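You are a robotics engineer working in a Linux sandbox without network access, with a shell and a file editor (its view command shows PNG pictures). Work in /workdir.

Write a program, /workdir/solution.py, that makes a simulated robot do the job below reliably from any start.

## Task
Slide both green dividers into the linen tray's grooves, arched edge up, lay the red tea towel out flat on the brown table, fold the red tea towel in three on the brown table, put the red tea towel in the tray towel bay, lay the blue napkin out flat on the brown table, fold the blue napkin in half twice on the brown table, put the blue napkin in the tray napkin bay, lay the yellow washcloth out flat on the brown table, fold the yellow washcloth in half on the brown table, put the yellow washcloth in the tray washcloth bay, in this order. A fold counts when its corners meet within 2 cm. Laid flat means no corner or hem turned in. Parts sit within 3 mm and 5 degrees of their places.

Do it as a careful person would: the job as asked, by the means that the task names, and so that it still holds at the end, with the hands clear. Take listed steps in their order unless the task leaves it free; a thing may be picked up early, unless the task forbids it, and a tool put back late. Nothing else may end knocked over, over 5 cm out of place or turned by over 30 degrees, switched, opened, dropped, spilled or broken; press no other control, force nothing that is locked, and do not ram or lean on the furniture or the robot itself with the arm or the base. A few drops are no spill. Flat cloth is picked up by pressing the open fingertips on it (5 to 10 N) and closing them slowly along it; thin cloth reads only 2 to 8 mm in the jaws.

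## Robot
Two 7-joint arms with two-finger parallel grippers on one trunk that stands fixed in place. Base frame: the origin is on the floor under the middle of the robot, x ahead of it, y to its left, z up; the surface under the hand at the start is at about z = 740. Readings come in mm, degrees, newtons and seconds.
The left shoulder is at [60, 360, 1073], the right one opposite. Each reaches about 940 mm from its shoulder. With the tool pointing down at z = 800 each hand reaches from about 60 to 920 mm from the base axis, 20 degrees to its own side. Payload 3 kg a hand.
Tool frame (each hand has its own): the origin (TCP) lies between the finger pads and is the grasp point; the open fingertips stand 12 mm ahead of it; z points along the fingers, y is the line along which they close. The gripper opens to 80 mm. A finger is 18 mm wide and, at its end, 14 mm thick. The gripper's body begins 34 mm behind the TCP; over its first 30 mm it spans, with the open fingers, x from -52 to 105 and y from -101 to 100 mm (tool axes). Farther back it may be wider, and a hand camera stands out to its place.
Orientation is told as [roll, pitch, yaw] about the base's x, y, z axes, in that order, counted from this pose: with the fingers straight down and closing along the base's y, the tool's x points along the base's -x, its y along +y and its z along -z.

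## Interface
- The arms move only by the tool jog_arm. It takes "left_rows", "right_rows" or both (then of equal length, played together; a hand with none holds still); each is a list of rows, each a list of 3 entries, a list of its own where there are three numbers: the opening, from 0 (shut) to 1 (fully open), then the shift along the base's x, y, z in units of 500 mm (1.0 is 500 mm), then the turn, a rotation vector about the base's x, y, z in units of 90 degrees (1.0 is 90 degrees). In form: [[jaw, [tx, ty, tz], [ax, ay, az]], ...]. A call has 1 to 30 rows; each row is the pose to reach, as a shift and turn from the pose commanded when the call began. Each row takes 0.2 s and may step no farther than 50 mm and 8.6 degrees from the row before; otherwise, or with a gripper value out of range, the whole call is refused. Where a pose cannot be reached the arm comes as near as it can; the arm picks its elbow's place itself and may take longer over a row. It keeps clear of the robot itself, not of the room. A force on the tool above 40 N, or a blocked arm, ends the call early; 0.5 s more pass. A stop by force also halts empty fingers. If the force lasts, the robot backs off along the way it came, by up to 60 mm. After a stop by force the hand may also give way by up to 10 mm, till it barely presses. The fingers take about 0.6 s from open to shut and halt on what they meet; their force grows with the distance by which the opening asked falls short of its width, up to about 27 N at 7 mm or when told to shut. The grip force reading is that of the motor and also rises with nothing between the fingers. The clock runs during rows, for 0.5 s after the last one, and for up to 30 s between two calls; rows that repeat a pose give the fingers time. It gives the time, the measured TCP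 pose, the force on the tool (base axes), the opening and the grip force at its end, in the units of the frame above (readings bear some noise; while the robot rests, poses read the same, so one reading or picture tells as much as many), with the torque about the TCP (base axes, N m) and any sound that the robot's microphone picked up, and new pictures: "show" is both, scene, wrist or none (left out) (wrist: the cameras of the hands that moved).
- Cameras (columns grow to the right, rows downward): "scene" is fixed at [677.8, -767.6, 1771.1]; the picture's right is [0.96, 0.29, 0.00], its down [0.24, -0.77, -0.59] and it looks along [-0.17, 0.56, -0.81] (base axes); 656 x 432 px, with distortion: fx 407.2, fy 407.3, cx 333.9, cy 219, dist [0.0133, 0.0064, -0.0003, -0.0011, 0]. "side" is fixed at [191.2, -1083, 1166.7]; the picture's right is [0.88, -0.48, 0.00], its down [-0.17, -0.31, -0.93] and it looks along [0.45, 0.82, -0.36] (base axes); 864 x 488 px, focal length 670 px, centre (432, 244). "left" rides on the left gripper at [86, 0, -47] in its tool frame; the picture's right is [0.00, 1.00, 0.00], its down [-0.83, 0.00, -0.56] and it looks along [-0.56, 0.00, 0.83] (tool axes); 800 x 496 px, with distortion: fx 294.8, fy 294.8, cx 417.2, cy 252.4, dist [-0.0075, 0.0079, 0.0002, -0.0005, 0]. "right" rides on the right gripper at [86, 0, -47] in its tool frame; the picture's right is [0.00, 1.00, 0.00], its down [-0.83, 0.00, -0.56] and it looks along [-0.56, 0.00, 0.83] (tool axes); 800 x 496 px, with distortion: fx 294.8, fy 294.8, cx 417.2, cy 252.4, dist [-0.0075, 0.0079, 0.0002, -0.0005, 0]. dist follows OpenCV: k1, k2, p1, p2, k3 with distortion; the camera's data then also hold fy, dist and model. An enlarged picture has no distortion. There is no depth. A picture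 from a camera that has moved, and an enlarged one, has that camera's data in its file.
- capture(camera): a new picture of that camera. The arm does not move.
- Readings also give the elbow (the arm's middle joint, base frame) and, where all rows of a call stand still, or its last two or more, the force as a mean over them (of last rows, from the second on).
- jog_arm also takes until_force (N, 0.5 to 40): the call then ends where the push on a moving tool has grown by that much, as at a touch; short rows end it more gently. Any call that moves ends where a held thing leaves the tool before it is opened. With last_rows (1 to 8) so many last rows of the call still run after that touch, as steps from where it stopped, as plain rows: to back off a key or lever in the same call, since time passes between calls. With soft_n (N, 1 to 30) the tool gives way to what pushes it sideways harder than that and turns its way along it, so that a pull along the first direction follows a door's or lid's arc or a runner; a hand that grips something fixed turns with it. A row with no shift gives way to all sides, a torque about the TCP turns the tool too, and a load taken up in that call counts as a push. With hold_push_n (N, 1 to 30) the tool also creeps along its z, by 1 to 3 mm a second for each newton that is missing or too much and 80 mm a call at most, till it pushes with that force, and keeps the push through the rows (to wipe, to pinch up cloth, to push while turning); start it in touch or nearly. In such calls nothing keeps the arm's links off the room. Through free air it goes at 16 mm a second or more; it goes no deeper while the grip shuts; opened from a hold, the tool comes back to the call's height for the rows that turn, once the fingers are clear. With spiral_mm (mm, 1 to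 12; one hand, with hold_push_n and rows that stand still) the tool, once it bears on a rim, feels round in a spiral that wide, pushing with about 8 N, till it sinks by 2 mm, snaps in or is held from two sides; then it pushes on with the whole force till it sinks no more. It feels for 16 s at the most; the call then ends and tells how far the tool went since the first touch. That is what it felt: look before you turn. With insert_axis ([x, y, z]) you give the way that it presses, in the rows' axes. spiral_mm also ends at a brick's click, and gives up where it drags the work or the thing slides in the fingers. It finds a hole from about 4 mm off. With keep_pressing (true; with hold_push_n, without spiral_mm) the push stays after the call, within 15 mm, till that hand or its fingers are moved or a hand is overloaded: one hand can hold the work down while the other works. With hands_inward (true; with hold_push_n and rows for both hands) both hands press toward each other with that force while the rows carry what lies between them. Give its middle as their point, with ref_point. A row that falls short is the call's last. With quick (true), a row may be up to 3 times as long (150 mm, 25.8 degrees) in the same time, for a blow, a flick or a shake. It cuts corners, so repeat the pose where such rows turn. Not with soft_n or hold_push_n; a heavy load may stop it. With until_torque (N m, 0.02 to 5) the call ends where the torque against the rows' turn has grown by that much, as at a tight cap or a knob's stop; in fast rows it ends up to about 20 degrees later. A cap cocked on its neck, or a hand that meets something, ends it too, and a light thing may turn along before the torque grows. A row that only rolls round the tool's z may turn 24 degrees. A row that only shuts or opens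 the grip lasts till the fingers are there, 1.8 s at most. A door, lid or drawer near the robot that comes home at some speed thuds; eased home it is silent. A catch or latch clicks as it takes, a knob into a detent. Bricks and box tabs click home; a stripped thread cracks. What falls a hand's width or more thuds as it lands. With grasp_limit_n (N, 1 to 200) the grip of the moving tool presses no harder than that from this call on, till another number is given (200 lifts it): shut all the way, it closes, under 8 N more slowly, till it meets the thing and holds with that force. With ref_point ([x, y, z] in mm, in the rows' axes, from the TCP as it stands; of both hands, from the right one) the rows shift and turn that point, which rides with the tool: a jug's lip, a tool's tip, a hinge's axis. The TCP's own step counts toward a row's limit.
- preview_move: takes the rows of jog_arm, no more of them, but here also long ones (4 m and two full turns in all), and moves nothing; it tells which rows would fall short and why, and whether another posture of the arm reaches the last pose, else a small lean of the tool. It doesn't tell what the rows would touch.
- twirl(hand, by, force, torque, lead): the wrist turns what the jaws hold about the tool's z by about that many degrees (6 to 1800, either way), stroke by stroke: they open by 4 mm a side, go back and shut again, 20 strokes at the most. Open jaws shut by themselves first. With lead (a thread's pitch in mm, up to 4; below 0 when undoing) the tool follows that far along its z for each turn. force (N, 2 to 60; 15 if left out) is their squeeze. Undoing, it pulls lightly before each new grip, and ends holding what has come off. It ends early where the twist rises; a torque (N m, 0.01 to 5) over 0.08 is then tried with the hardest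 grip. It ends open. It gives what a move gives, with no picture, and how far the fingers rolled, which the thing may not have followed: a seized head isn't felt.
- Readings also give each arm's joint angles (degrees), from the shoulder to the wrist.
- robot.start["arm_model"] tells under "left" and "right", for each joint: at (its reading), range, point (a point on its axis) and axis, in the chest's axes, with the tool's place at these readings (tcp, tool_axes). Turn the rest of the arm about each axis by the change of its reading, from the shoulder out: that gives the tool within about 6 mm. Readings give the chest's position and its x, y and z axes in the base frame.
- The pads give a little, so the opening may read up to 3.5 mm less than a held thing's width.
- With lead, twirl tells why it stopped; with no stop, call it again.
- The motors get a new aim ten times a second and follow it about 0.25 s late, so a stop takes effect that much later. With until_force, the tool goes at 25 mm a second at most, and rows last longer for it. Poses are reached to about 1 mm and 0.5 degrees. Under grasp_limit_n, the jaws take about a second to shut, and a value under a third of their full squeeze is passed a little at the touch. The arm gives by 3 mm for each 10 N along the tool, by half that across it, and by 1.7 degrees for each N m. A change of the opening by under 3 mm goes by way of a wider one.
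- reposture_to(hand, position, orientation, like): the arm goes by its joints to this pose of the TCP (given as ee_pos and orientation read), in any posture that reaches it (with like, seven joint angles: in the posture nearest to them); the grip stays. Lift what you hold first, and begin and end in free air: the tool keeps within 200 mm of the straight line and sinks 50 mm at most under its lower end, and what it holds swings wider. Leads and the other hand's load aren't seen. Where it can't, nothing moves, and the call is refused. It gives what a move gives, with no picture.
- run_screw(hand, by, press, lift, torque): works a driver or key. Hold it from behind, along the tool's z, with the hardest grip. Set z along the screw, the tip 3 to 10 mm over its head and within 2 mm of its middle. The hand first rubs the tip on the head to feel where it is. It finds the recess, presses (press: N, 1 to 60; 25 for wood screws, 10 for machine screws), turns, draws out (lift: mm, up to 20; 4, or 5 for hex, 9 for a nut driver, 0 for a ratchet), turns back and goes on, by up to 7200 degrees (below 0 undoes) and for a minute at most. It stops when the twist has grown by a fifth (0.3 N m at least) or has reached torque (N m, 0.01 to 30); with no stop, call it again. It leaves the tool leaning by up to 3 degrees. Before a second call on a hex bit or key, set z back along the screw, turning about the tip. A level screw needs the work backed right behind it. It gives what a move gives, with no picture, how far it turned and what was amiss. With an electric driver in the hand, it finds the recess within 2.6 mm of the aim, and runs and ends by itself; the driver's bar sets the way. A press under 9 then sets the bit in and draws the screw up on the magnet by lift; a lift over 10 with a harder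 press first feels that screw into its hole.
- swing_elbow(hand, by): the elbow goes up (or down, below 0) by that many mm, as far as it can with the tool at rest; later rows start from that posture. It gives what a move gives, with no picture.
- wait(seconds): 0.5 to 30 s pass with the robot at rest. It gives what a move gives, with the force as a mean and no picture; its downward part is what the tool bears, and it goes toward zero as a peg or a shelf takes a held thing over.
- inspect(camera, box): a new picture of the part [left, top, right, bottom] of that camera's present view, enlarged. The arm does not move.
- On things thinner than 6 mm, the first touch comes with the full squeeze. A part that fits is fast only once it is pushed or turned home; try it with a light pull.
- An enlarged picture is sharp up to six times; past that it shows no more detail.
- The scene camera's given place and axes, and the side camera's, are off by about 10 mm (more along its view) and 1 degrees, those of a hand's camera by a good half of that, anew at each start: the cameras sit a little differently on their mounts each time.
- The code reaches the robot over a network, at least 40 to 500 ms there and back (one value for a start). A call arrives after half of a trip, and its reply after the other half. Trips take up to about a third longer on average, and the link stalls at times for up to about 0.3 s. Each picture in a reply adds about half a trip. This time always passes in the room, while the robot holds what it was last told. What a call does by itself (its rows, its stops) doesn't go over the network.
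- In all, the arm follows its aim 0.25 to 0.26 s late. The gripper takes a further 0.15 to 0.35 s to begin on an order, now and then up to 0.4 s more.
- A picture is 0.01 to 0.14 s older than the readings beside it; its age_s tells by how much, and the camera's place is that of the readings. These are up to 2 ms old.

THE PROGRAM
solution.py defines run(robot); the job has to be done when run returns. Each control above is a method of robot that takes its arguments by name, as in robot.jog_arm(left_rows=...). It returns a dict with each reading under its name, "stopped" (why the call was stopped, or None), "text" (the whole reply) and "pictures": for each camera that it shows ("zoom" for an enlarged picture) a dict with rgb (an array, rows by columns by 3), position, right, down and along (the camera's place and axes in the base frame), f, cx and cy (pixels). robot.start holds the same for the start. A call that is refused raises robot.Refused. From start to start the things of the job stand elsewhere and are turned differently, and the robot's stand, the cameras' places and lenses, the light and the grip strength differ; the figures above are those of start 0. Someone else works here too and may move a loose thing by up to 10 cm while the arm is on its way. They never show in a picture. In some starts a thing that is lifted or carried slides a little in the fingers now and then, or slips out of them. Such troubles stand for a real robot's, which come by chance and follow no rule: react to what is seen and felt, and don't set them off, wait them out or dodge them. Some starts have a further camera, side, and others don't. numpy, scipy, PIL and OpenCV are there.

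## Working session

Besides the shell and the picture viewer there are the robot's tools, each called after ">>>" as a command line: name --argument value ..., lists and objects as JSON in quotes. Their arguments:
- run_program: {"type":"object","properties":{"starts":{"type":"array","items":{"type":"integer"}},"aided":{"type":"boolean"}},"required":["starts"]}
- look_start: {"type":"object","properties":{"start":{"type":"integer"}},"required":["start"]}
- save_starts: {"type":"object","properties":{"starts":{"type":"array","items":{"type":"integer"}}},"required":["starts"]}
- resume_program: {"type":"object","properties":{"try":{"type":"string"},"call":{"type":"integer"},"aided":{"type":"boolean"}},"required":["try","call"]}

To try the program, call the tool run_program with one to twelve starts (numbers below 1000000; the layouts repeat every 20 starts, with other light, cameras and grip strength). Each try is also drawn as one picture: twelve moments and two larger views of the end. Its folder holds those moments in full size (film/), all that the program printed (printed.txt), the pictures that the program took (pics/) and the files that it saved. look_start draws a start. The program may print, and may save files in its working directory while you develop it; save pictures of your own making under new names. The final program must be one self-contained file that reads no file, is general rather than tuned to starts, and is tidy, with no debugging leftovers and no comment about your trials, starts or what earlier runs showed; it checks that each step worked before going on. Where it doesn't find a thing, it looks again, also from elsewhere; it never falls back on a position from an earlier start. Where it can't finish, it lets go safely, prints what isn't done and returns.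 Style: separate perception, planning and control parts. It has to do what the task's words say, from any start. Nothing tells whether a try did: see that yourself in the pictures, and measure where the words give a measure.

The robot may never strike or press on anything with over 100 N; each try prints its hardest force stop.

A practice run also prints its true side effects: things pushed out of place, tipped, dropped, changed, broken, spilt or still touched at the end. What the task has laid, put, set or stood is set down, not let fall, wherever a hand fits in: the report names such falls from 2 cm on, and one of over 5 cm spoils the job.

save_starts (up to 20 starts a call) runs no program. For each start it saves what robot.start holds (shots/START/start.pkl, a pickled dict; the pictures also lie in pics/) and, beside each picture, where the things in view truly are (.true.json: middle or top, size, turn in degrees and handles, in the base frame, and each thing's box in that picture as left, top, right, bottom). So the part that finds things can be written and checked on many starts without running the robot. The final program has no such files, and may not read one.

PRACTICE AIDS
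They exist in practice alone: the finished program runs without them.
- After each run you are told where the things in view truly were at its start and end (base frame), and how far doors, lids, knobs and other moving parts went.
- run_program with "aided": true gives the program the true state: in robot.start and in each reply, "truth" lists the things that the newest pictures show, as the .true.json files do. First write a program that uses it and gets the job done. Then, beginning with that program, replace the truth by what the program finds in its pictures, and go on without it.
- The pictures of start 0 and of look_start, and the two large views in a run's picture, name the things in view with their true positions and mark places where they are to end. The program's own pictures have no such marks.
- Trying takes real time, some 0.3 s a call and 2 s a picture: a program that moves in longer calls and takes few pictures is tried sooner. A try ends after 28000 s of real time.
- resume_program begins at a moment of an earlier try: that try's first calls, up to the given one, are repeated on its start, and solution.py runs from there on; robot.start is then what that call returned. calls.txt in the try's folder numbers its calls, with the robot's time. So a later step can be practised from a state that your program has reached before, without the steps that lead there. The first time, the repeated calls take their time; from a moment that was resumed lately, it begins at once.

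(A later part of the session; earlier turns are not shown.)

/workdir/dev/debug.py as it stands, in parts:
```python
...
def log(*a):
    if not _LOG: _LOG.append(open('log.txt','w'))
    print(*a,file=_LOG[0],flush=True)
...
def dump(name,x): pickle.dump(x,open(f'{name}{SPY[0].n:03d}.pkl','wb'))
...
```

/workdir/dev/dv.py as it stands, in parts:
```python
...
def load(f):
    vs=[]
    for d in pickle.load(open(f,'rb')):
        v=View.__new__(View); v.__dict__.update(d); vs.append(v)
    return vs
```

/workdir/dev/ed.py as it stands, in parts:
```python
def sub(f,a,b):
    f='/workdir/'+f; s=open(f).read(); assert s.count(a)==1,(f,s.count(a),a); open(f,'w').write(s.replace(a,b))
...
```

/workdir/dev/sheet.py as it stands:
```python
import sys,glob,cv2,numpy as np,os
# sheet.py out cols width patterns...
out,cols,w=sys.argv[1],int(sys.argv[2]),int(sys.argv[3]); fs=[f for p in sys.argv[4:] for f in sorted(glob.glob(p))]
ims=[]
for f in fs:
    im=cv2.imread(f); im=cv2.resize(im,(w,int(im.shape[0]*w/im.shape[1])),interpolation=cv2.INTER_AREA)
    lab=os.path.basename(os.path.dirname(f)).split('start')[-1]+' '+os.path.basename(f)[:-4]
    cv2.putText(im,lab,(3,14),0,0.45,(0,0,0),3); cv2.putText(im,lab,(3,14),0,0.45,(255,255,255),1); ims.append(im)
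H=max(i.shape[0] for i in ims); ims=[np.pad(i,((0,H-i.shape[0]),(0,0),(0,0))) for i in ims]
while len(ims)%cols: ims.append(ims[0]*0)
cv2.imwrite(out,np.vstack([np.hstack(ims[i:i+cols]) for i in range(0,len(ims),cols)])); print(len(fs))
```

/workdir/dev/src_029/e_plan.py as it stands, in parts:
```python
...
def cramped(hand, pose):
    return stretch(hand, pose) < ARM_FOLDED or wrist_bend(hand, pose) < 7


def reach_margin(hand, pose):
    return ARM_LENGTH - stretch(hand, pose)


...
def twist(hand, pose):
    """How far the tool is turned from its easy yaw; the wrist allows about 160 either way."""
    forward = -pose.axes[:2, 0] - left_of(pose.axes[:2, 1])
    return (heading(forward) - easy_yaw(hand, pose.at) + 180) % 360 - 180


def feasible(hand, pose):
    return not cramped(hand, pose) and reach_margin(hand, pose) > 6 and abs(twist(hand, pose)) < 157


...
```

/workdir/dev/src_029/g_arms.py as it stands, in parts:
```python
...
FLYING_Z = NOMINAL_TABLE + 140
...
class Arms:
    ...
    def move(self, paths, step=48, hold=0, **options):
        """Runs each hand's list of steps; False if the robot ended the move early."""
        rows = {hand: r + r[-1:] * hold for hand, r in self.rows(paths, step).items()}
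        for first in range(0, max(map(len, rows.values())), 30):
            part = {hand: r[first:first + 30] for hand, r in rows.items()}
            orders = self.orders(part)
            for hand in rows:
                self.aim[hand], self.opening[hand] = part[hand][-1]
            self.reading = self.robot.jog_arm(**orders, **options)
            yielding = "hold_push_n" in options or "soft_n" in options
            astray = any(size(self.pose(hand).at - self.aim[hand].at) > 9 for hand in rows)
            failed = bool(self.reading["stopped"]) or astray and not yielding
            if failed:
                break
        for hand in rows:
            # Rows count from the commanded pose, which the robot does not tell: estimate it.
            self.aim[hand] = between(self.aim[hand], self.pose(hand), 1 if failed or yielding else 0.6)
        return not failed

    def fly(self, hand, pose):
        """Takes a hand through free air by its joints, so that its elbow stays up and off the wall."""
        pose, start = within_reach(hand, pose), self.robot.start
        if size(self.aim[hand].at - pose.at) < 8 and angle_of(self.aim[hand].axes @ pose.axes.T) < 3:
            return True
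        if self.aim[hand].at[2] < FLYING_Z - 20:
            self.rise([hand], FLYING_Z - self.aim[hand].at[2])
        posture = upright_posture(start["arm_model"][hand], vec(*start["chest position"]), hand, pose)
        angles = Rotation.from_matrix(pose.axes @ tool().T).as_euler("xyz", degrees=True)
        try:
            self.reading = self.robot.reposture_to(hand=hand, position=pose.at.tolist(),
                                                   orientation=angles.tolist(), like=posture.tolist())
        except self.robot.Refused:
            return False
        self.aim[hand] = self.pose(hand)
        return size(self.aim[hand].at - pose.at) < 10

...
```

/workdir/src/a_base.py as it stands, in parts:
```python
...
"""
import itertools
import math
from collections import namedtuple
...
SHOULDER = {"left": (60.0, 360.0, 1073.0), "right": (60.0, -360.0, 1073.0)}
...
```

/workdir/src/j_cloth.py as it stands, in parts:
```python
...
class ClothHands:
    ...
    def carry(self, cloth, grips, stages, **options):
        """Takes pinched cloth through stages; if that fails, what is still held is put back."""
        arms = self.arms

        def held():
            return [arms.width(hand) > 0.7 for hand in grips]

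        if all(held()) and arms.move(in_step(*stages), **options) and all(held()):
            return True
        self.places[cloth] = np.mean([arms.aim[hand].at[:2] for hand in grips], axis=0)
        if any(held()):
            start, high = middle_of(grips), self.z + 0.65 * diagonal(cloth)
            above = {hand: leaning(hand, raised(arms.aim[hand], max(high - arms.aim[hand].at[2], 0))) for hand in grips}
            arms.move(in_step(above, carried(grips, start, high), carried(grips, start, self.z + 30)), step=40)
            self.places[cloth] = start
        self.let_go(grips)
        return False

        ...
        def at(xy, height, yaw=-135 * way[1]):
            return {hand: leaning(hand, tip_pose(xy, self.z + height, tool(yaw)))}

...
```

```bash
cd /workdir; grep "^\[\(79\|8[0-3]\)\]" runs/029_start15/log.txt | cut -c1-520; echo; grep -h "blocked" runs/02[5-9]*/log.txt | cut -c1-420 | head -30; echo; grep -h "^\[10[1-6]\]" runs/029_start9/log.txt | cut -c1-400; cat dev/dc.py | head -30
```

```text
[79] press<pinch t=249.0 hold inse  l:[445.0,282.6,754.1][0.1,4.3,-59.7] F[-1.8 -0.4  8. ] w2.0 g10.0 J[12,21,-2,152,-16,10,-34] E[249,323,1335] r:[578.7,55.2,753.5][-0.3,0.0,120.2] F[-1.3 -1.1  6.9] w2.6 g4.4 J[36,47,3,98,-4,35,-79] E[292,-188,1228]
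[80] carry<spread t=252.1  l:[397.5,371.1,1050.2][0.0,-0.1,-90.1] F[ 1.1 -0.2 -0.8] w2.0 g10.2 J[-4,-37,2,157,2,60,-93] E[-65,348,1376] r:[401.9,98.3,1048.4][0.1,0.2,90.3] F[ 0.3 -0.1 -0.9] w2.0 g2.2 J[46,5,8,115,-1,60,-36] E[130,-272,1380]
[81] spread<open_out t=254.0 unti STOP in row 4 (right hand): the held thing left the tool; the commanded pose is now the measured  l:[400.6,390.5,1052.6][-0.1,0.0,-90.0] F[ 0.2 -1.2  0.2] w2.0 g9.9 J[-5,-36,0,156,0,61,-95] E[-61,346,1375] r:[398.2,79.3,1052.6][0.2,0.2,90.4] F[0.1 0.8 0.3] w1.1 g0.0 J[45,2,8,118,0,60,-38] E[117,-283,1385]
[82] carry<spread t=260.5  l:[611.0,386.8,759.4][0.0,-0.3,-89.7] F[ 0.  -0.9  0.3] w2.1 g10.4 J[-4,33,1,124,0,22,-93] E[304,375,1291] r:[611.6,81.3,759.7][0.1,0.1,90.3] F[-0.2 -0.5  0.3] w1.1 g0.1 J[35,53,5,85,-6,42,-49] E[304,-181,1196]
[83] let_go<spread t=262.6  l:[611.0,386.8,759.4][0.0,-0.3,-89.7] F[-0.9  0.   0.6] w24.4 g0.1 J[-4,33,1,124,0,22,-93] E[304,375,1291] r:[612.4,81.0,759.8][0.1,0.1,90.3] F[-0.4  0.7  0.5] w23.9 g0.0 J[35,53,5,85,-6,42,-49] E[303,-185,1198]

[97] clear_for<EXP t=295.5 STOP in row 2 (left hand): the arm was blocked (forearm on something outside); the commanded pose l:[517.0,161.7,971.1][-1.0,-17.5,-89.2] F[-0.7  0.5  0.1] w24.5 J[107,-42,-88,138,-36,45,-44] E[202,533,1311]
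[98] fly<clear_for t=296.8 hand posi orie like STOP (left hand): the arm was blocked (forearm on something outside); the commanded pose is now t l:[517.7,171.3,980.1][-0.7,-17.8,-89.6] F[ 0.3 -0.2  0. ] w24.5 J[105,-42,-85,138,-36,46,-46] E[192,542,1312] r:[491.9,-70.7,886.2][3.3,-11.9,89.3] F[-0.7 -0.1  0.2] w23.6 J[49,12,-16,135,29,33,-81] E[176,-267,1364]
[99] clear_for<top_look t=298.4 STOP in row 1 (left hand): the arm was blocked (forearm on something outside); the commanded pose l:[515.9,171.0,980.9][-0.7,-17.8,-89.7] F[-0.2  0.7  0.7] w24.5 J[104,-39,-85,138,-32,45,-48] E[185,529,1319]
[108] fly<clear_for t=320.4 hand posi orie like STOP (left hand): the arm was blocked (forearm on something outside); the commanded pose is now t l:[520.5,160.5,972.4][-0.8,-17.5,-89.4] F[0.1 0.5 0.7] w23.8 J[108,-44,-88,136,-40,47,-42] E[205,542,1300] r:[491.1,-71.2,886.7][3.1,-11.9,89.5] F[-0.7 -0.6 -0.5] w23.8 J[50,12,-17,135,29,33,-81] E[170,-266,1364]
[109] clear_for<EXP t=322.1 STOP in row 2 (left hand): the arm was blocked; the commanded pose is now the measured one l:[518.2,159.4,973.7][-0.8,-17.4,-89.6] F[ 0.  -0.2  0.6] w23.8 J[108,-42,-87,137,-37,45,-44] E[203,533,1311]
[110] fly<clear_for t=324.2 hand posi orie like STOP (left hand): the arm was blocked (forearm on something outside); the commanded pose is now t l:[518.6,168.3,983.2][-0.4,-17.9,-89.9] F[ 0.4 -0.4  0.6] w23.8 J[104,-40,-85,138,-34,45,-47] E[189,533,1323] r:[491.0,-71.0,886.9][3.1,-11.9,89.5] F[-0.6  0.4  0.5] w23.8 J[50,12,-17,135,29,33,-81] E[170,-266,1364]
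[110] clear_for<EXP t=317.2 STOP in row 2 (left hand): the arm was blocked; the commanded pose is now the measured one l:[519.9,165.5,977.9][-0.8,-17.8,-89.5] F[0.5 0.9 0.6] w24.4 J[106,-40,-86,137,-34,45,-47] E[193,533,1319]
[111] fly<clear_for t=318.6 hand posi orie like STOP (left hand): the arm was blocked (forearm on something outside); the commanded pose is now t l:[520.6,183.5,994.6][0.1,-18.2,-90.1] F[ 0.9  0.1 -0.2] w24.4 J[100,-41,-82,138,-32,46,-50] E[176,538,1318] r:[491.7,-68.3,889.7][3.1,-12.1,89.5] F[-1.5  0.4  0.4] w24.1 J[50,12,-18,135,29,33,-81] E[170,-265,1368]
[112] clear_for<top_look t=320.2 STOP in row 2 (left hand): the arm was blocked (forearm on something outside); the commanded pose l:[518.9,183.6,994.6][0.0,-18.2,-90.2] F[ 0.3 -0.8 -0.9] w24.4 J[100,-38,-82,138,-30,46,-52] E[172,530,1327]
[82] fly<clear_for t=273.2 hand posi orie like STOP (left hand): the arm was blocked (forearm on something outside); the commanded pose is now t l:[522.6,160.3,977.3][-0.8,-17.5,-89.3] F[-0.4 -1.  -1.5] w23.6 J[108,-42,-87,136,-37,46,-44] E[203,536,1309] r:[491.8,-65.9,890.8][3.3,-12.0,89.4] F[ 0.4 -0.2  0.2] w23.9 J[51,12,-18,134,29,34,-80] E[169,-267,1367]
[83] clear_for<EXP t=276.2 STOP in row 3 (left hand): the arm was blocked; the commanded pose is now the measured one l:[503.7,169.8,989.1][-0.2,-16.2,-91.1] F[ 0.2 -0.8 -0.7] w23.6 J[101,-39,-81,140,-33,46,-48] E[174,528,1327]
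[84] fly<clear_for t=278.5 hand posi orie like STOP (left hand): the arm was blocked (forearm on something outside); the commanded pose is now t l:[504.4,187.9,1003.8][0.6,-16.6,-91.4] F[-0.5 -0.2  0. ] w23.6 J[94,-37,-76,141,-29,47,-52] E[155,530,1336] r:[491.1,-64.9,890.0][3.3,-12.0,89.4] F[ 1.3  0.1 -0.5] w23.9 J[51,12,-18,134,29,33,-80] E[169,-267,1367]
[85] clear_for<top_look t=280.9 STOP in row 2 (left hand): the arm was blocked (forearm on something outside); the commanded pose l:[494.1,201.0,1010.0][0.8,-15.8,-91.9] F[ 0.3 -0.7 -0.4] w23.6 J[88,-36,-71,143,-26,47,-55] E[134,525,1345]
[92] fly<clear_for t=293.8 hand posi orie like STOP (left hand): the arm was blocked; the commanded pose is now the measured one l:[491.3,233.2,1030.9][2.3,-16.1,-92.5] F[-0.7 -1.1 -1.2] w23.6 J[76,-35,-63,144,-21,49,-62] E[97,524,1352] r:[406.5,-136.5,864.7][0.0,-12.4,90.0] F[-0.1  0.  -0.1] w79.9 J[50,1,-16,156,34,19,-88] E[134,-310,1389]
[93] clear_for<hover t=295.8 STOP in row 2 (left hand): the arm was blocked; the commanded pose is now the measured one l:[478.8,247.4,1037.1][2.2,-14.7,-92.8] F[-0.2  0.3 -0.6] w23.6 J[70,-36,-58,146,-20,51,-64] E[72,524,1357]
[109] fly<clear_for t=358.2 hand posi orie like STOP (left hand): the arm was blocked; the commanded pose is now the measured one l:[518.3,159.0,982.3][0.0,-17.4,-90.6] F[ 0.5 -0.7  0.6] w23.6 J[106,-41,-86,137,-36,46,-45] E[196,531,1312] r:[493.6,-73.0,889.2][3.4,-11.9,89.4] F[-0.4  0.9  0.2] w23.8 J[47,12,-15,135,28,33,-80] E[173,-272,1368]
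[110] clear_for<EXP t=360.1 STOP in row 2 (left hand): the arm was blocked; the commanded pose is now the measured one l:[506.0,172.7,990.3][0.2,-16.5,-91.2] F[-0.1  0.   0.7] w23.6 J[100,-39,-81,140,-32,46,-49] E[176,532,1329]
[111] fly<clear_for t=361.7 hand posi orie like STOP (left hand): the arm was blocked (forearm on something outside); the commanded pose is now t l:[506.9,190.5,1003.7][1.2,-16.9,-91.7] F[-0.4 -0.1 -1.3] w23.6 J[95,-39,-77,140,-31,47,-51] E[157,538,1328] r:[492.9,-71.9,889.3][3.4,-11.9,89.4] F[ 0.3  0.6 -0.5] w23.8 J[47,12,-15,135,28,33,-80] E[170,-272,1366]
[112] clear_for<top_look t=363.5 STOP in row 2 (left hand): the arm was blocked; the commanded pose is now the measured one l:[503.3,191.2,1005.4][1.0,-16.4,-91.8] F[ 0.7 -0.3 -0.8] w23.6 J[93,-37,-75,141,-28,47,-53] E[148,526,1339]
[96] fly<clear_for t=317.5 hand posi orie like STOP (left hand): the arm was blocked; the commanded pose is now the measured one l:[520.5,158.8,976.8][-0.4,-17.8,-89.5] F[-0.1 -0.1 -0.1] w24.4 J[108,-42,-87,137,-37,45,-44] E[202,534,1312] r:[490.1,-65.2,887.8][3.1,-11.9,89.9] F[ 0.2 -0.3  0.5] w24.1 J[52,12,-18,134,29,33,-81] E[170,-262,1363]
[97] clear_for<EXP t=319.5 STOP in row 2 (left hand): the arm was blocked; the commanded pose is now the measured one l:[509.9,169.8,984.5][-0.3,-16.9,-90.1] F[0.4 0.2 0.7] w24.4 J[103,-40,-83,139,-34,46,-47] E[182,533,1321]
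[98] fly<clear_for t=321.1 hand posi orie like STOP (left hand): the arm was blocked; the commanded pose is now the measured one l:[510.4,183.0,995.6][0.5,-17.3,-90.4] F[ 0.4  0.5 -0.1] w24.4 J[98,-40,-80,140,-33,46,-49] E[168,539,1324] r:[489.8,-64.4,887.6][3.2,-11.9,90.0] F[-0.3  1.1 -0.7] w24.1 J[52,12,-18,134,29,33,-81] E[170,-262,1363]
[99] clear_for<top_look t=322.9 STOP in row 2 (left hand): the arm was blocked (forearm on something outside); the commanded pose l:[508.4,183.4,996.0][0.5,-17.2,-90.6] F[ 0.1  0.1 -0.3] w24.4 J[97,-38,-79,140,-30,46,-51] E[162,530,1332]
[190] pinch<spread t=496.9 STOP in row 1 (left hand): the arm was blocked (forearm on something outside); the commanded pose l:[623.6,317.6,882.4][-0.4,0.1,-159.3] F[-0.1  0.  -0.2] w80.0 J[-58,42,66,120,-51,52,-122] E[249,521,1285] r:[372.8,223.4,882.5][-0.2,0.1,20.7] F[-2.   0.7 -0.2] w23.9 J[60,33,2,101,-1,47,42] E[177,-150,1294]
[108] clear_for<EXP t=311.2 STOP in row 2 (left hand): the arm was blocked (forearm on something outside); the commanded pose l:[521.5,162.3,974.7][-1.0,-17.4,-89.3] F[-0.4  0.1 -0.2] w23.7 J[108,-44,-88,136,-39,47,-43] E[207,541,1301]
[109] fly<clear_for t=313.1 hand posi orie like STOP (left hand): the arm was blocked (forearm on something outside); the commanded pose is now t l:[520.0,161.9,976.9][-0.9,-17.3,-89.7] F[-0.5  0.5  0.6] w23.7 J[107,-42,-87,137,-36,46,-45] E[197,536,1314] r:[493.7,-70.4,887.2][3.0,-12.1,89.3] F[ 0.6  0.  -0.4] w24.5 J[46,12,-14,135,28,32,-80] E[173,-270,1363]
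[110] clear_for<top_look t=314.1 STOP in row 2 (left hand): the arm was blocked; the commanded pose is now the measured one l:[509.1,174.3,985.7][-0.4,-16.3,-90.4] F[ 1.   0.5 -0.2] w23.7 J[102,-42,-83,139,-36,48,-46] E[186,543,1316]
[117] fly<clear_for t=325.4 hand posi orie like STOP (left hand): the arm was blocked (forearm on something outside); the commanded pose is now t l:[508.0,174.3,988.5][-0.4,-16.2,-90.8] F[ 0.6 -0.4 -0.3] w23.7 J[101,-39,-82,139,-32,46,-48] E[176,528,1328] r:[413.1,-120.5,863.7][0.0,-12.0,89.7] F[ 0.2  0.6 -0.6] w79.7 J[45,3,-9,154,33,19,-85] E[136,-304,1385]
[118] clear_for<hover t=327.3 STOP in row 2 (left hand): the arm was blocked (forearm on something outside); the commanded pose l:[495.6,187.7,996.5][-0.1,-15.5,-91.3] F[-0.5  0.1 -0.2] w23.7 J[94,-37,-76,142,-29,47,-52] E[154,527,1337]
[128] fly<clear_for t=355.3 hand posi orie like STOP (left hand): the arm was blocked; the commanded pose is now the measured one l:[494.1,215.2,1016.9][1.2,-15.8,-91.9] F[-1.1  0.5  0.5] w23.7 J[83,-35,-68,143,-24,48,-58] E[117,524,1352] r:[520.6,70.9,876.2][0.0,-0.1,125.2] F[ 0.6 -0.4 -0.6] w40.7 J[41,28,2,109,-1,42,-81] E[227,-211,1312]

[101] EXP<run t=326.6 STOP in row 5 (left hand): the held thing left the tool; the commanded pose is now the measured o l:[551.8,257.8,772.3][-0.3,-12.0,-87.4] F[-1.4 -0.2  0.4] w3.6 g6.7 J[-9,28,18,136,12,16,-92] E[282,370,1315] r:[558.4,130.1,772.3][0.2,-12.2,92.6] F[-0.6 -0.5  0.6] w3.4 g6.6 J[40,48,4,95,13,30,-61] E[280,-171,1225]
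[102] EXP<run t=328.5  l:[551.4,257.8,771.8][-0.4,-12.0,-87.3] F[-0.5  0.  -0.1] w25.4 g0.0 J[-9,28,18,136,12,16,-92] E[280,370,1315] r:[558.9,130.0,771.9][0.2,-12.1,92.6] F[0.1 0.1 0.4] w26.3 g0.0 J[40,48,4,95,13,30,-61] E[278,-170,1223]
[103] pinch<EXP t=330.5  l:[552.0,257.2,758.8][0.2,-11.9,-86.9] F[-0.1  0.9 -0.3] w25.4 g0.0 J[-9,30,18,136,12,13,-92] E[289,366,1306] r:[558.8,128.5,759.2][0.2,-12.1,92.6] F[0.7 0.  0.5] w26.3 g0.1 J[40,49,4,95,13,29,-62] E[281,-165,1218]
[104] press<pinch t=339.5 hold inse  l:[551.6,257.2,755.0][0.1,-11.9,-87.4] F[ 0.6 -0.2  2.3] w3.1 g18.4 J[-8,31,18,135,12,13,-92] E[290,372,1305] r:[558.3,129.3,756.0][0.1,-12.0,93.2] F[0.  1.2 1.7] w3.1 g42.9 J[40,50,4,95,13,29,-62] E[284,-163,1217]
[105] carry<drape t=341.9  l:[551.1,258.3,871.3][0.0,-11.9,-87.1] F[ 0.6 -9.1  0.5] w3.1 g18.7 J[-12,12,22,139,15,28,-91] E[205,361,1366] r:[557.2,126.9,870.7][-0.4,-12.1,92.9] F[-0.2  9.4 -0.7] w3.1 g42.9 J[40,36,4,100,11,37,-59] E[252,-192,1279]
[106] carry<drape t=344.9  l:[397.2,241.5,892.5][0.1,-12.4,-89.6] F[ -0.4 -11.9   0.2] w3.1 g18.5 J[-6,-13,27,164,38,29,-103] E[62,324,1398] r:[397.9,109.0,891.5][-0.2,-12.1,90.2] F[ 0.  10.7 -0.2] w3.1 g43.4 J[46,17,7,128,12,25,-47] E[170,-227,1353]
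def draw(o,name=None,marks=(),lines=(),text=''):
    im=o.plan.rgb[:,:,::-1].copy(); im[~o.plan.seen]//=3
    P=lambda xy: tuple(int(v) for v in np.round(o.plan.pixel(xy)))
    cv2.polylines(im,[np.round(o.plan.pixel(o.points)).astype(np.int32)],True,(0,255,0),1)
    for c in o.tips:
        cv2.circle(im,P(c.at),3,(255,255,0),1)
        if c.trueness>0.05 or c.angle<80: cv2.putText(im,f"{c.angle:.0f}/{c.trueness:.1f}",tuple(np.array(P(c.at-c.inward*20))-[30,-5]),0,0.55,(255,255,255),1,cv2.LINE_AA)
    for p in marks: cv2.circle(im,P(p),7,(255,0,255),2)
    for a,b in lines: cv2.line(im,P(a),P(b),(255,0,255),3)
    q=np.array(P(o.centre))+300; im=np.pad(im,((300,300),(300,300),(0,0)))[q[1]-250:q[1]+250,q[0]-280:q[0]+280].copy()
    cv2.putText(im,text,(5,490),0,0.8,(0,0,0),4,cv2.LINE_AA); cv2.putText(im,text,(5,490),0,0.8,(255,255,255),2,cv2.LINE_AA)
    if name: cv2.imwrite(name,im)
    return im
def tile(ims,cols,w):
    ims=[cv2.resize(i,(w,w*ims[0].shape[0]//ims[0].shape[1]),interpolation=cv2.INTER_AREA) for i in ims]
    ims+=[ims[0]*0]*(-len(ims)%cols)
    return np.vstack([np.hstack(ims[k:k+cols]) for k in range(0,len(ims),cols)])
```

```bash
cd /workdir; cat > /tmp/n1.py <<'EOF'
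import re,glob
out=[]
for lg in sorted(glob.glob('/workdir/runs/0[12]*/log.txt')):
    d=lg[:-8]; n=0
    for l in open(lg):
        m=re.match(r'\[(\d+)\]',l)
        if m: n=int(m[1])
        m=re.match(r'\s+LOOK (\w+) area (\S+)',l)
        if m and float(m[2])>0.78 and glob.glob(f'{d}/p{n:03d}.pkl'): out.append((f'{d}/p{n:03d}.pkl',m[1],float(m[2])))
import pickle,collections; pickle.dump(out,open('/tmp/nf.pkl','wb')); print(collections.Counter((c,a>0.97) for _,c,a in out))
EOF
python3 /tmp/n1.py
```

```text
Counter({('blue', True): 171, ('red', False): 85, ('red', True): 58, ('blue', False): 53, ('yellow', True): 33, ('yellow', False): 5})
```

```bash
cd /workdir; cat > /tmp/n2.py <<'EOF'
import pickle,glob,re,sys
L=pickle.load(open('/tmp/nf.pkl','rb'))
col=sys.argv[1]; fs=[]
for f,c,a in L:
    if c==col and a<0.97 and int(f.split('/')[-2][:3])>=int(sys.argv[2]):
        o=f.replace('/p','/o').replace('.pkl',c[0]+'.jpg')
        if glob.glob(o): fs.append(o)
print(' '.join(fs[-48:]))
EOF
python3 dev/sheet.py v/a.png 8 240 $(python3 /tmp/n2.py red 15); python3 dev/sheet.py v/b.png 8 240 $(python3 /tmp/n2.py blue 20)
```

```text
24
22
```

View /workdir/v/a.png

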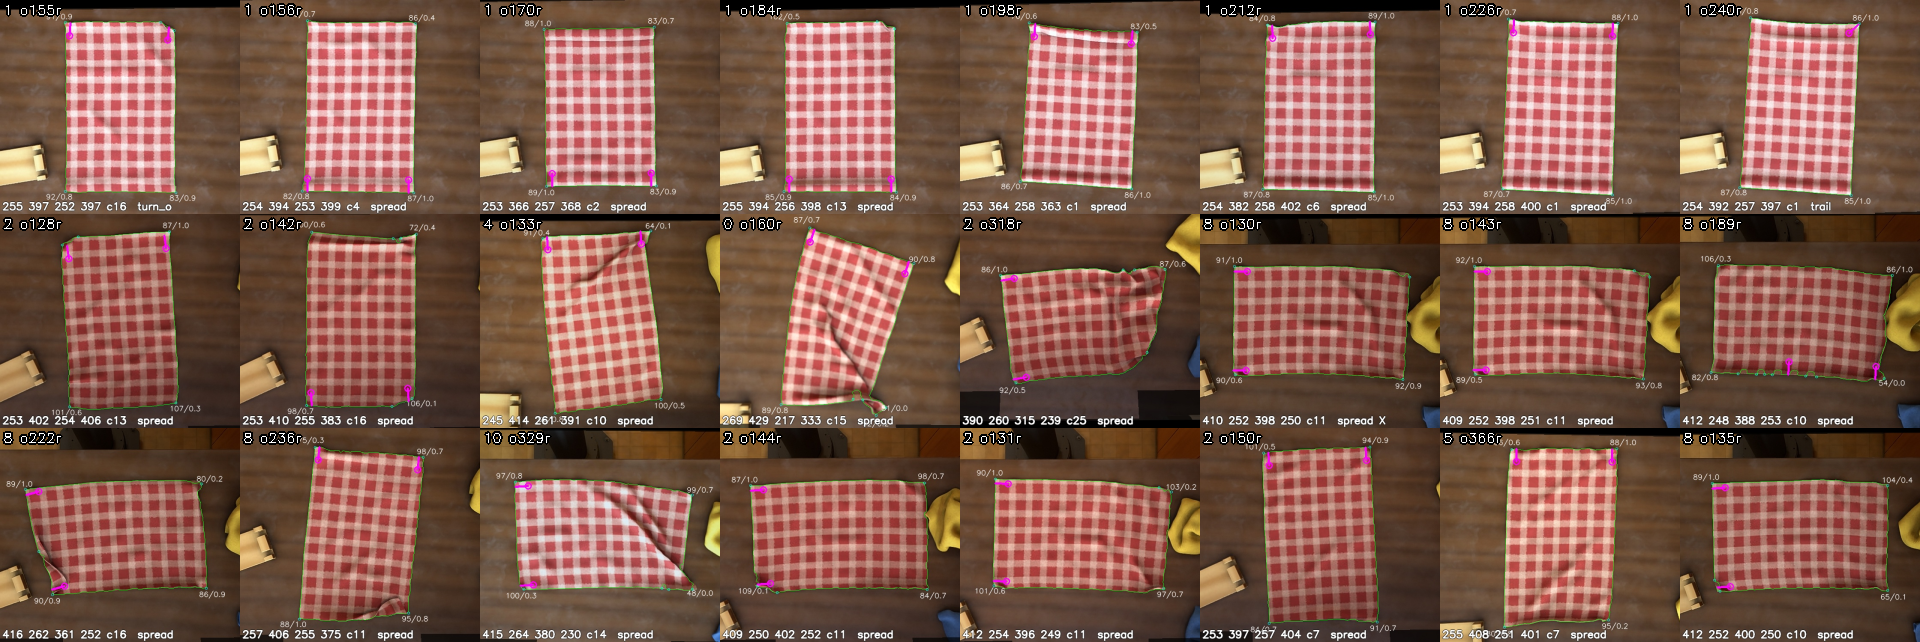

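View /workdir/v/b.png

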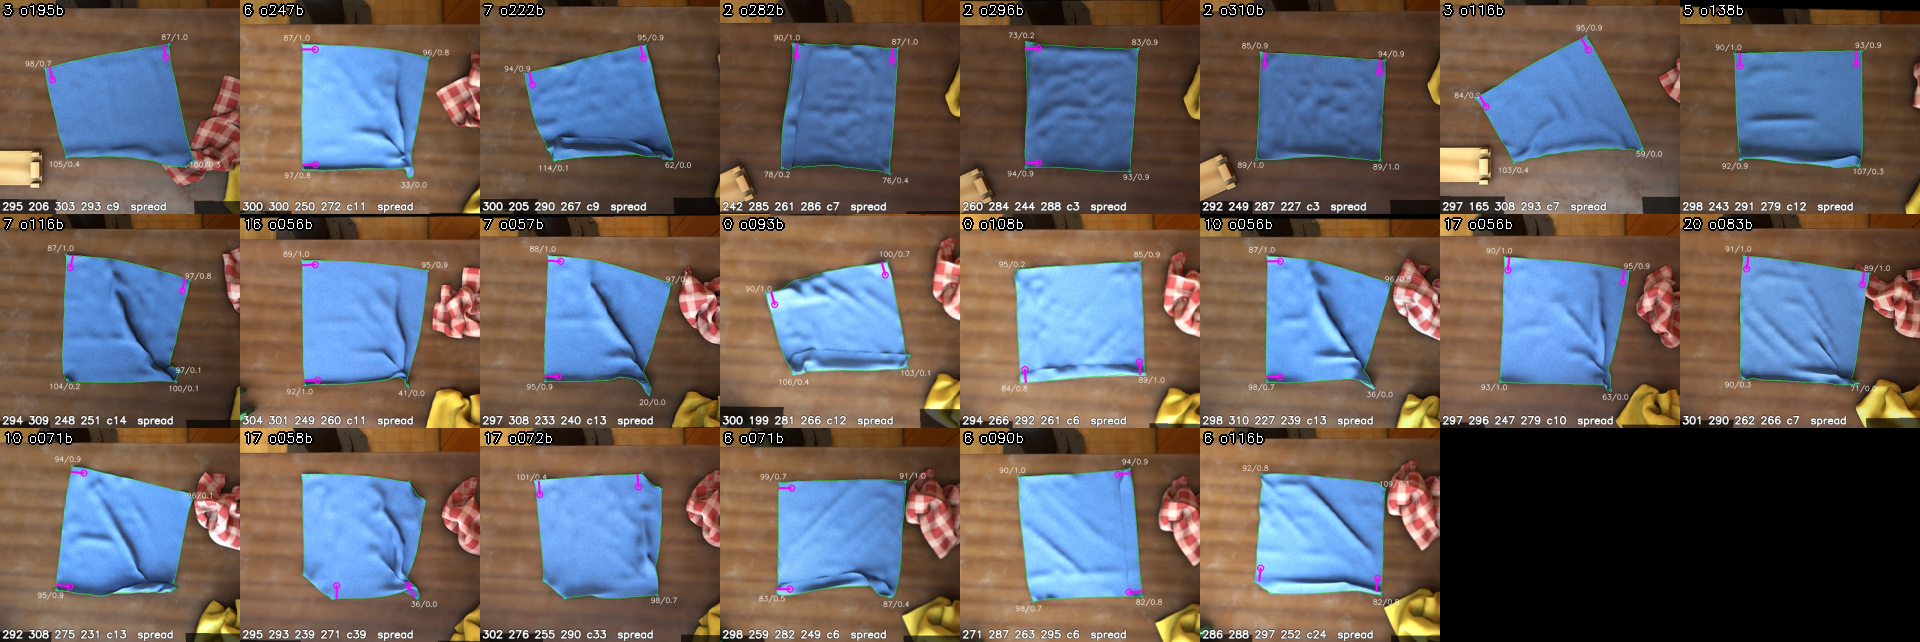

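```bash
cd /workdir; cat > /tmp/e2.py <<'EOF'
from ed import *
G='src/g_arms.py'
sub(G,'''        return not failed

    def fly(''','''        if not yielding:
            self.tuck_elbows(rows)
        return not failed

    def tuck_elbows(self, hands):
        """Swings up an elbow that has drifted out to the side, where the wall stands."""
        for hand in hands:
            if abs(self.reading[hand + "_elbow"][1]) > abs(SHOULDER[hand][1]) + ELBOW_ROOM[hand]:
                try:
                    self.reading = self.robot.swing_elbow(hand=hand, by=60)
                except self.robot.Refused:
                    pass

    def fly(''') if 0 else None
sub(G,'''        return not failed

    def fly(''','''        return not failed

    def tuck_elbow(self):
        """Swings the left elbow up if it has drifted out to its side, where the wall stands."""
        if self.reading["left_elbow"][1] > SHOULDER["left"][1] + 105 and abs(self.reading["left_joint angles"][2]) > 30:
            with contextlib.suppress(self.robot.Refused):
                self.reading = self.robot.swing_elbow(hand="left", by=60)

    def fly(''')
sub(G,'''        if self.aim[hand].at[2] < FLYING_Z - 20:
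''','''        self.tuck_elbow()
        if self.aim[hand].at[2] < FLYING_Z - 20:
''')
sub('src/a_base.py','import itertools\n','import contextlib\nimport itertools\n')
sub('src/j_cloth.py','''        if all(held()) and arms.move(''','''        arms.tuck_elbow()
        if all(held()) and arms.move(''')
sub('src/e_plan.py','''    return not cramped(hand, pose) and reach_margin(hand, pose) > 6 and abs(twist(hand, pose)) < 157''','''    """True if the arm takes the pose with ease; near its wrist's stop the left elbow would swing to the wall."""
    least = -145 if hand == "left" else -157
    return not cramped(hand, pose) and reach_margin(hand, pose) > 6 and least < twist(hand, pose) < 157''') if 0 else None
EOF
PYTHONPATH=dev python3 /tmp/e2.py; grep -h -B4 "^\[190\] pinch<spread t=496.9" runs/02[5-9]*/log.txt | cut -c1-420; cat dev/elb.py; python3 dev/elb.py 025 026 027 028 029 | cut -c1-260 | head -50
```

```text
   LOOK red area 0.447 sides [249, 386, 99, 240] cut [69.  2.  1.  0.] bulge 53 at [539.2 180.7]
[187] fly<<genexpr> t=490.2 hand posi orie like  l:[623.9,318.1,882.9][-0.1,-0.1,-159.2] F[0.3 0.  0.5] w80.0 J[3,19,2,124,-1,37,-154] E[239,348,1347] r:[400.3,-379.8,1050.0][0.0,-0.1,60.1] F[ 0.1  0.4 -0.2] w23.9 J[-3,-36,0,156,0,60,-63] E[-64,-356,1376]
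[188] fly<<genexpr> t=493.4 hand posi orie like  l:[624.4,318.6,882.7][-0.2,-0.1,-159.1] F[-0.4 -0.5  0.2] w80.0 J[3,19,2,124,-1,38,-154] E[242,349,1345] r:[373.1,222.9,882.0][-0.3,0.1,20.6] F[ 0.6 -0.3 -0.1] w23.9 J[60,33,2,101,-2,47,42] E[177,-150,1294]
[189] preview_move can_move<can_spread
[190] pinch<spread t=496.9 STOP in row 1 (left hand): the arm was blocked (forearm on something outside); the commanded pose l:[623.6,317.6,882.4][-0.4,0.1,-159.3] F[-0.1  0.  -0.2] w80.0 J[-58,42,66,120,-51,52,-122] E[249,521,1285] r:[372.8,223.4,882.5][-0.2,0.1,20.7] F[-2.   0.7 -0.2] w23.9 J[60,33,2,101,-1,47,42] E[177,-150,1294]
import re,glob,sys,collections
rows=[];n=collections.Counter()
for f in sorted(sum((glob.glob(f'/workdir/runs/{r}_start*/log.txt') for r in sys.argv[1:]),[])):
    prev=None
    for l in open(f):
        m=re.match(r'\[(\d+)\] (\S+) .* l:\[(.*?)\]\[(.*?)\] .*?J\[(.*?)\] E\[(.*?)\]',l)
        if not m: continue
        J=eval(m[5]);E=eval(m[6]); bad=E[1]>470 or abs(J[0])>85
        n[m[2]]+=1
        if bad and not prev[0]: rows.append((m[2],f.split('/')[-2].replace('_start','/'),m[1],'from',prev[1],prev[2],'to',[round(x) for x in eval(m[3])],round(eval(m[4])[2]),J,E[1],'STOP' if 'blocked' in l else ''))
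        prev=(bad,[round(x) for x in eval(m[3])],J)
c=collections.Counter(r[0] for r in rows); print({k:(v,n[k]) for k,v in c.items()}); seen=collections.Counter()
for r in sorted(rows):
    seen[r[0]]+=1
    if seen[r[0]]<7: print(*[str(x).replace(' ','') for x in r])
{'carry<drape': (13, 256), 'pinch<spread': (1, 213), 'let_go<drape': (1, 216), 'carry<spread': (4, 397)}
carry<drape 025/5 211 from [246,69,903] (25,-20,36,167,49,31,-72) to [462,68,766] -89 (156,-46,-132,133,-58,23,-20) 413 
carry<drape 025/6 175 from [247,68,901] (30,-18,30,167,45,29,-70) to [459,68,764] -90 (153,-48,-130,133,-63,25,-17) 426 
carry<drape 025/7 175 from [247,70,902] (22,-21,39,167,51,31,-73) to [458,68,763] -89 (155,-46,-132,133,-60,23,-19) 415 
carry<drape 025/8 293 from [247,68,904] (17,-22,45,166,53,34,-75) to [464,68,764] -89 (156,-46,-133,133,-56,23,-22) 415 
carry<drape 026/0 92 from [246,71,900] (22,-20,40,166,50,32,-73) to [462,68,763] -89 (156,-46,-133,133,-58,23,-20) 412 
carry<drape 026/10 104 from [248,70,905] (17,-23,44,166,53,34,-75) to [464,68,764] -90 (156,-46,-132,133,-58,23,-21) 412 
carry<spread 028/7 88 from [380,178,756] (23,20,7,152,48,18,-151) to [400,370,1050] -160 (38,-46,-37,155,-28,66,-138) 510 
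carry<spread 029/15 106 from [422,232,756] (13,21,8,150,51,17,-146) to [397,367,1050] -134 (33,-44,-32,156,-24,65,-115) 486 
carry<spread 029/7 118 from [396,229,755] (16,19,6,153,48,18,-153) to [397,385,1049] -150 (33,-44,-35,156,-26,66,-133) 493 
carry<spread 029/7 81 from [380,192,756] (23,19,6,153,47,18,-153) to [398,361,1051] -160 (36,-44,-34,155,-25,66,-139) 498 
let_go<drape 028/17 80 from [763,281,786] (-14,54,25,86,-28,47,-158) to [762,281,886] -180 (-36,59,58,85,-53,66,-147) 475 
pinch<spread 026/3 190 from [624,319,883] (3,19,2,124,-1,38,-154) to [624,318,882] -159 (-58,42,66,120,-51,52,-122) 521 STOP
```

```bash
cd /workdir; python3 -c "
import pickle; s=pickle.load(open('shots/0/start.pkl','rb')); print(s['arm_model']['left']['range'], s['arm_model']['right']['range'])"; cat runs/026_start3/printed.txt | tail -5; cat > /tmp/j7.py <<'EOF'
import re,glob,collections
rows=[]
for f in sorted(glob.glob('/workdir/runs/0[12]*_start*/log.txt')):
    prev=None
    for l in open(f):
        m=re.match(r'\[(\d+)\] (\S+) .* l:\[(.*?)\]\[(.*?)\] .*?J\[(.*?)\] E\[(.*?)\]',l)
        if not m: continue
        J=eval(m[5]);E=eval(m[6]); r=re.search(r' r:\[(.*?)\]\[(.*?)\]',l)
        if m[2].startswith('pinch') and prev and (prev[6]<-135 or abs(J[2]-prev[2])>20): rows.append((prev[6],J[6],prev[2],J[2],E[1],[round(x) for x in eval(m[3])[:2]],round(eval(m[4])[2]),r and [round(x) for x in eval(r[1])[:2]],m[2],f.split('/')[-2]))
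        prev=J
for r in sorted(rows): 
    if abs(r[3]-r[2])>8 or r[0]<-148: print(*r)
print(len(rows))
EOF
python3 /tmp/j7.py | head -70
```

```text
[[-164.0, 164.0], [-99.0, 99.0], [-164.0, 164.0], [6.0, 174.0], [-164.0, 164.0], [-33.0, 179.0], [-209.0, 119.0]] [[-164.0, 164.0], [-99.0, 99.0], [-164.0, 164.0], [6.0, 174.0], [-164.0, 164.0], [-33.0, 179.0], [-209.0, 119.0]]
    r=g(*a,**k); after(r,*a,**k); return r
  File "solution.py", line 1880, in flatten
    raise Unfinished(f"the {cloth.name} would not lie flat")
<run_path>.Unfinished: the red tea towel would not lie flat

-193 -203 -58 -38 289 [586, 393] 180 [353, 388] pinch<spread 011_start0
-185 -186 -9 -7 358 [588, 393] -180 [354, 388] pinch<spread 011_start1
-184 -184 -1 0 373 [587, 394] -180 [350, 388] pinch<spread 011_start1
-184 -182 1 2 345 [675, 304] 172 [410, 344] pinch<turn_over 014_start3
-184 -181 -4 -1 333 [437, 305] 170 [339, 32] pinch<spread 013_start8
-183 -183 2 0 375 [586, 394] 180 [349, 388] pinch<spread 011_start0
-182 -184 2 1 347 [678, 322] 172 [413, 358] pinch<turn_over 014_start3
-182 -178 -2 1 356 [434, 350] -180 [407, -107] pinch<spread 013_start3
-181 -182 1 1 357 [619, 340] 175 [359, 363] pinch<spread 025_start4
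-181 -178 -1 1 328 [436, 287] 171 [350, 48] pinch<spread 013_start8
-181 -178 2 1 380 [594, 393] -177 [450, 188] pinch<spread 029_start10
-180 -178 0 0 325 [630, 278] 174 [370, 307] pinch<spread 022_start6
-179 -177 -1 0 323 [630, 273] 175 [357, 295] pinch<spread 019_start11
-178 -180 0 0 329 [630, 296] 174 [372, 324] pinch<spread 022_start6
-178 -176 0 1 316 [676, 233] 172 [409, 271] pinch<turn_over 014_start2
-178 -175 -5 1 331 [448, 289] 175 [390, 2] pinch<spread 028_start20
-178 -175 0 0 314 [628, 258] 175 [371, 278] pinch<spread 022_start1
-178 -175 1 0 347 [434, 335] -180 [405, -93] pinch<spread 013_start3
-178 -174 -1 0 347 [420, 331] -179 [399, -22] pinch<spread 015_start1
-177 -179 0 -1 327 [630, 289] 174 [358, 312] pinch<spread 019_start11
-177 -175 -3 0 330 [431, 300] 177 [387, -19] pinch<spread 017_start6
-177 -175 2 3 355 [660, 323] -180 [392, 323] pinch<turn_over 014_start1
-177 -172 -2 0 328 [430, 298] 177 [368, -2] pinch<spread 015_start8
-176 -178 1 0 317 [678, 250] 172 [413, 289] pinch<turn_over 014_start2
-176 -177 2 2 360 [659, 344] -180 [393, 342] pinch<turn_over 014_start1
-176 -174 -1 0 318 [630, 267] 177 [366, 282] pinch<spread 022_start11
-176 -174 -1 0 320 [616, 268] 177 [357, 282] pinch<spread 022_start7
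-176 -173 0 0 322 [612, 279] 179 [343, 285] pinch<spread 022_start9
-175 -178 1 0 328 [628, 276] 174 [371, 294] pinch<spread 022_start1
-175 -177 3 1 353 [613, 330] 179 [359, 331] pinch<spread 025_start4
-175 -176 -1 0 334 [630, 295] 177 [369, 309] pinch<spread 025_start5
-175 -175 0 2 360 [383, 355] -171 [309, -78] pinch<spread 022_start4
-175 -172 0 -1 317 [431, 282] 177 [382, -1] pinch<spread 017_start6
-175 -172 2 4 353 [388, 336] -171 [315, -60] pinch<spread 022_start4
-175 -171 0 2 345 [435, 317] -177 [407, 42] pinch<spread 025_start1
-175 -150 2 23 462 [560, 417] -169 [405, 283] pinch<spread 019_start0
-174 -176 0 -1 324 [631, 286] 177 [368, 298] pinch<spread 022_start11
-174 -176 0 -1 326 [617, 288] 177 [357, 298] pinch<spread 022_start7
-174 -172 -1 -1 322 [665, 284] -178 [391, 279] pinch<spread 013_start9
-174 -172 -1 1 320 [670, 261] 179 [411, 267] pinch<spread 013_start7
-174 -172 0 1 307 [675, 232] 176 [418, 250] pinch<spread 013_start1
-174 -171 0 1 339 [420, 312] -179 [406, -3] pinch<spread 015_start1
-174 -170 -1 2 357 [428, 347] -171 [411, -2] pinch<spread 025_start8
-174 -169 -6 -1 327 [440, 295] -180 [404, 16] pinch<spread 013_start9
-173 -176 0 0 329 [612, 298] 179 [342, 302] pinch<spread 022_start9
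-173 -175 1 0 321 [627, 271] 176 [358, 293] pinch<spread 025_start0
-173 -174 0 1 311 [620, 246] 174 [359, 273] pinch<make_fold 029_start1
-172 -174 -1 -1 332 [664, 305] -178 [390, 297] pinch<spread 013_start9
-172 -174 0 -1 324 [669, 280] 179 [410, 284] pinch<spread 013_start7
-172 -174 0 0 312 [675, 250] 176 [420, 267] pinch<spread 013_start1
-172 -173 0 0 310 [621, 240] 175 [356, 261] pinch<make_fold 029_start5
-172 -173 3 2 361 [628, 348] -176 [360, 328] pinch<spread 028_start7
-172 -172 -4 0 360 [391, 364] -169 [443, -30] pinch<spread 013_start4
-172 -172 0 0 292 [658, 188] 172 [394, 225] pinch<fold 016_start3
-172 -172 1 0 297 [658, 189] 172 [394, 225] pinch<fold 016_start3
-172 -170 -3 1 339 [444, 314] -174 [437, 20] pinch<spread 022_start5
-172 -170 0 1 327 [430, 280] 177 [375, 16] pinch<spread 015_start8
-172 -169 -6 0 357 [430, 346] -172 [436, -14] pinch<spread 013_start0
-172 -169 -1 0 321 [635, 273] -178 [416, 267] pinch<spread 019_start3
-172 -169 1 2 354 [643, 343] -172 [378, 304] pinch<turn_over 014_start3
-172 -168 0 0 352 [396, 345] -168 [430, -16] pinch<spread 013_start4
-171 -172 0 -1 327 [634, 292] -178 [415, 285] pinch<spread 019_start3
-171 -172 0 0 329 [633, 295] -178 [364, 284] pinch<spread 025_start9
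-171 -172 1 0 306 [620, 235] 175 [354, 257] pinch<make_fold 026_start10
-171 -172 3 2 361 [618, 353] -174 [342, 327] pinch<spread 029_start6
-171 -170 1 0 322 [660, 254] 180 [393, 252] pinch<turn_over 014_start0
-171 -168 0 0 314 [616, 248] -180 [343, 250] pinch<spread 019_start3
-171 -167 -5 0 355 [456, 344] -171 [412, -73] pinch<spread 013_start0
-170 -172 0 0 307 [619, 234] 176 [353, 253] pinch<make_fold 026_start6
-170 -171 0 1 327 [659, 269] -180 [393, 271] pinch<turn_over 014_start0
```

```bash
cd /workdir; sed -i 's/if abs(r\[3\]-r\[2\])>8 or r\[0\]<-148/if r[4]>415 or abs(r[3]-r[2])>25/' /tmp/j7.py; python3 /tmp/j7.py | head -20
```

```text
-175 -150 2 23 462 [560, 417] -169 [405, 283] pinch<spread 019_start0
-154 -122 2 66 521 [624, 318] -159 [373, 223] pinch<spread 026_start3
-150 -147 23 22 457 [565, 399] -169 [416, 270] pinch<spread 019_start0
-147 -113 0 41 354 [586, 49] -174 [392, 30] pinch<spread 017_start9
-145 -130 3 43 262 [777, 9] -172 [546, -22] pinch<spread 019_start2
-127 -118 3 28 423 [457, 340] -106 [426, 228] pinch<turn_over 015_start11
-125 -95 1 28 321 [537, 73] -151 [405, -1] pinch<spread 025_start10
-114 -134 -4 22 348 [399, 288] -97 [388, 167] pinch<fold_by_end 017_start5
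-110 -131 -2 39 379 [375, 296] -90 [370, 173] pinch<turn_over 015_start5
-110 -123 -2 38 382 [384, 287] -91 [384, 168] pinch<turn_over 015_start7
-110 -118 -116 -89 120 [355, 237] -90 [354, 3] pinch<turn_over 011_start0
-107 -119 -2 38 383 [387, 284] -87 [394, 164] pinch<turn_over 015_start5
-105 -127 -4 33 357 [393, 274] -88 [392, 150] pinch<fold_by_end 017_start0
-104 -90 2 32 394 [428, 273] -84 [440, 151] pinch<turn_over 015_start10
-103 -138 -2 29 339 [380, 269] -85 [392, 144] pinch<turn_over 015_start8
-99 -77 2 30 394 [448, 246] -84 [460, 137] pinch<turn_over 015_start9
-88 -100 -2 33 325 [391, 191] -90 [391, 69] pinch<turn_over 014_start1
-85 -50 -2 -61 528 [410, 223] -90 [411, 26] pinch<turn_over 014_start1
-79 -81 2 39 314 [390, 123] -90 [392, -2] pinch<turn_over 014_start0
-76 -34 0 -72 536 [410, 151] -90 [411, -45] pinch<turn_over 014_start0
```

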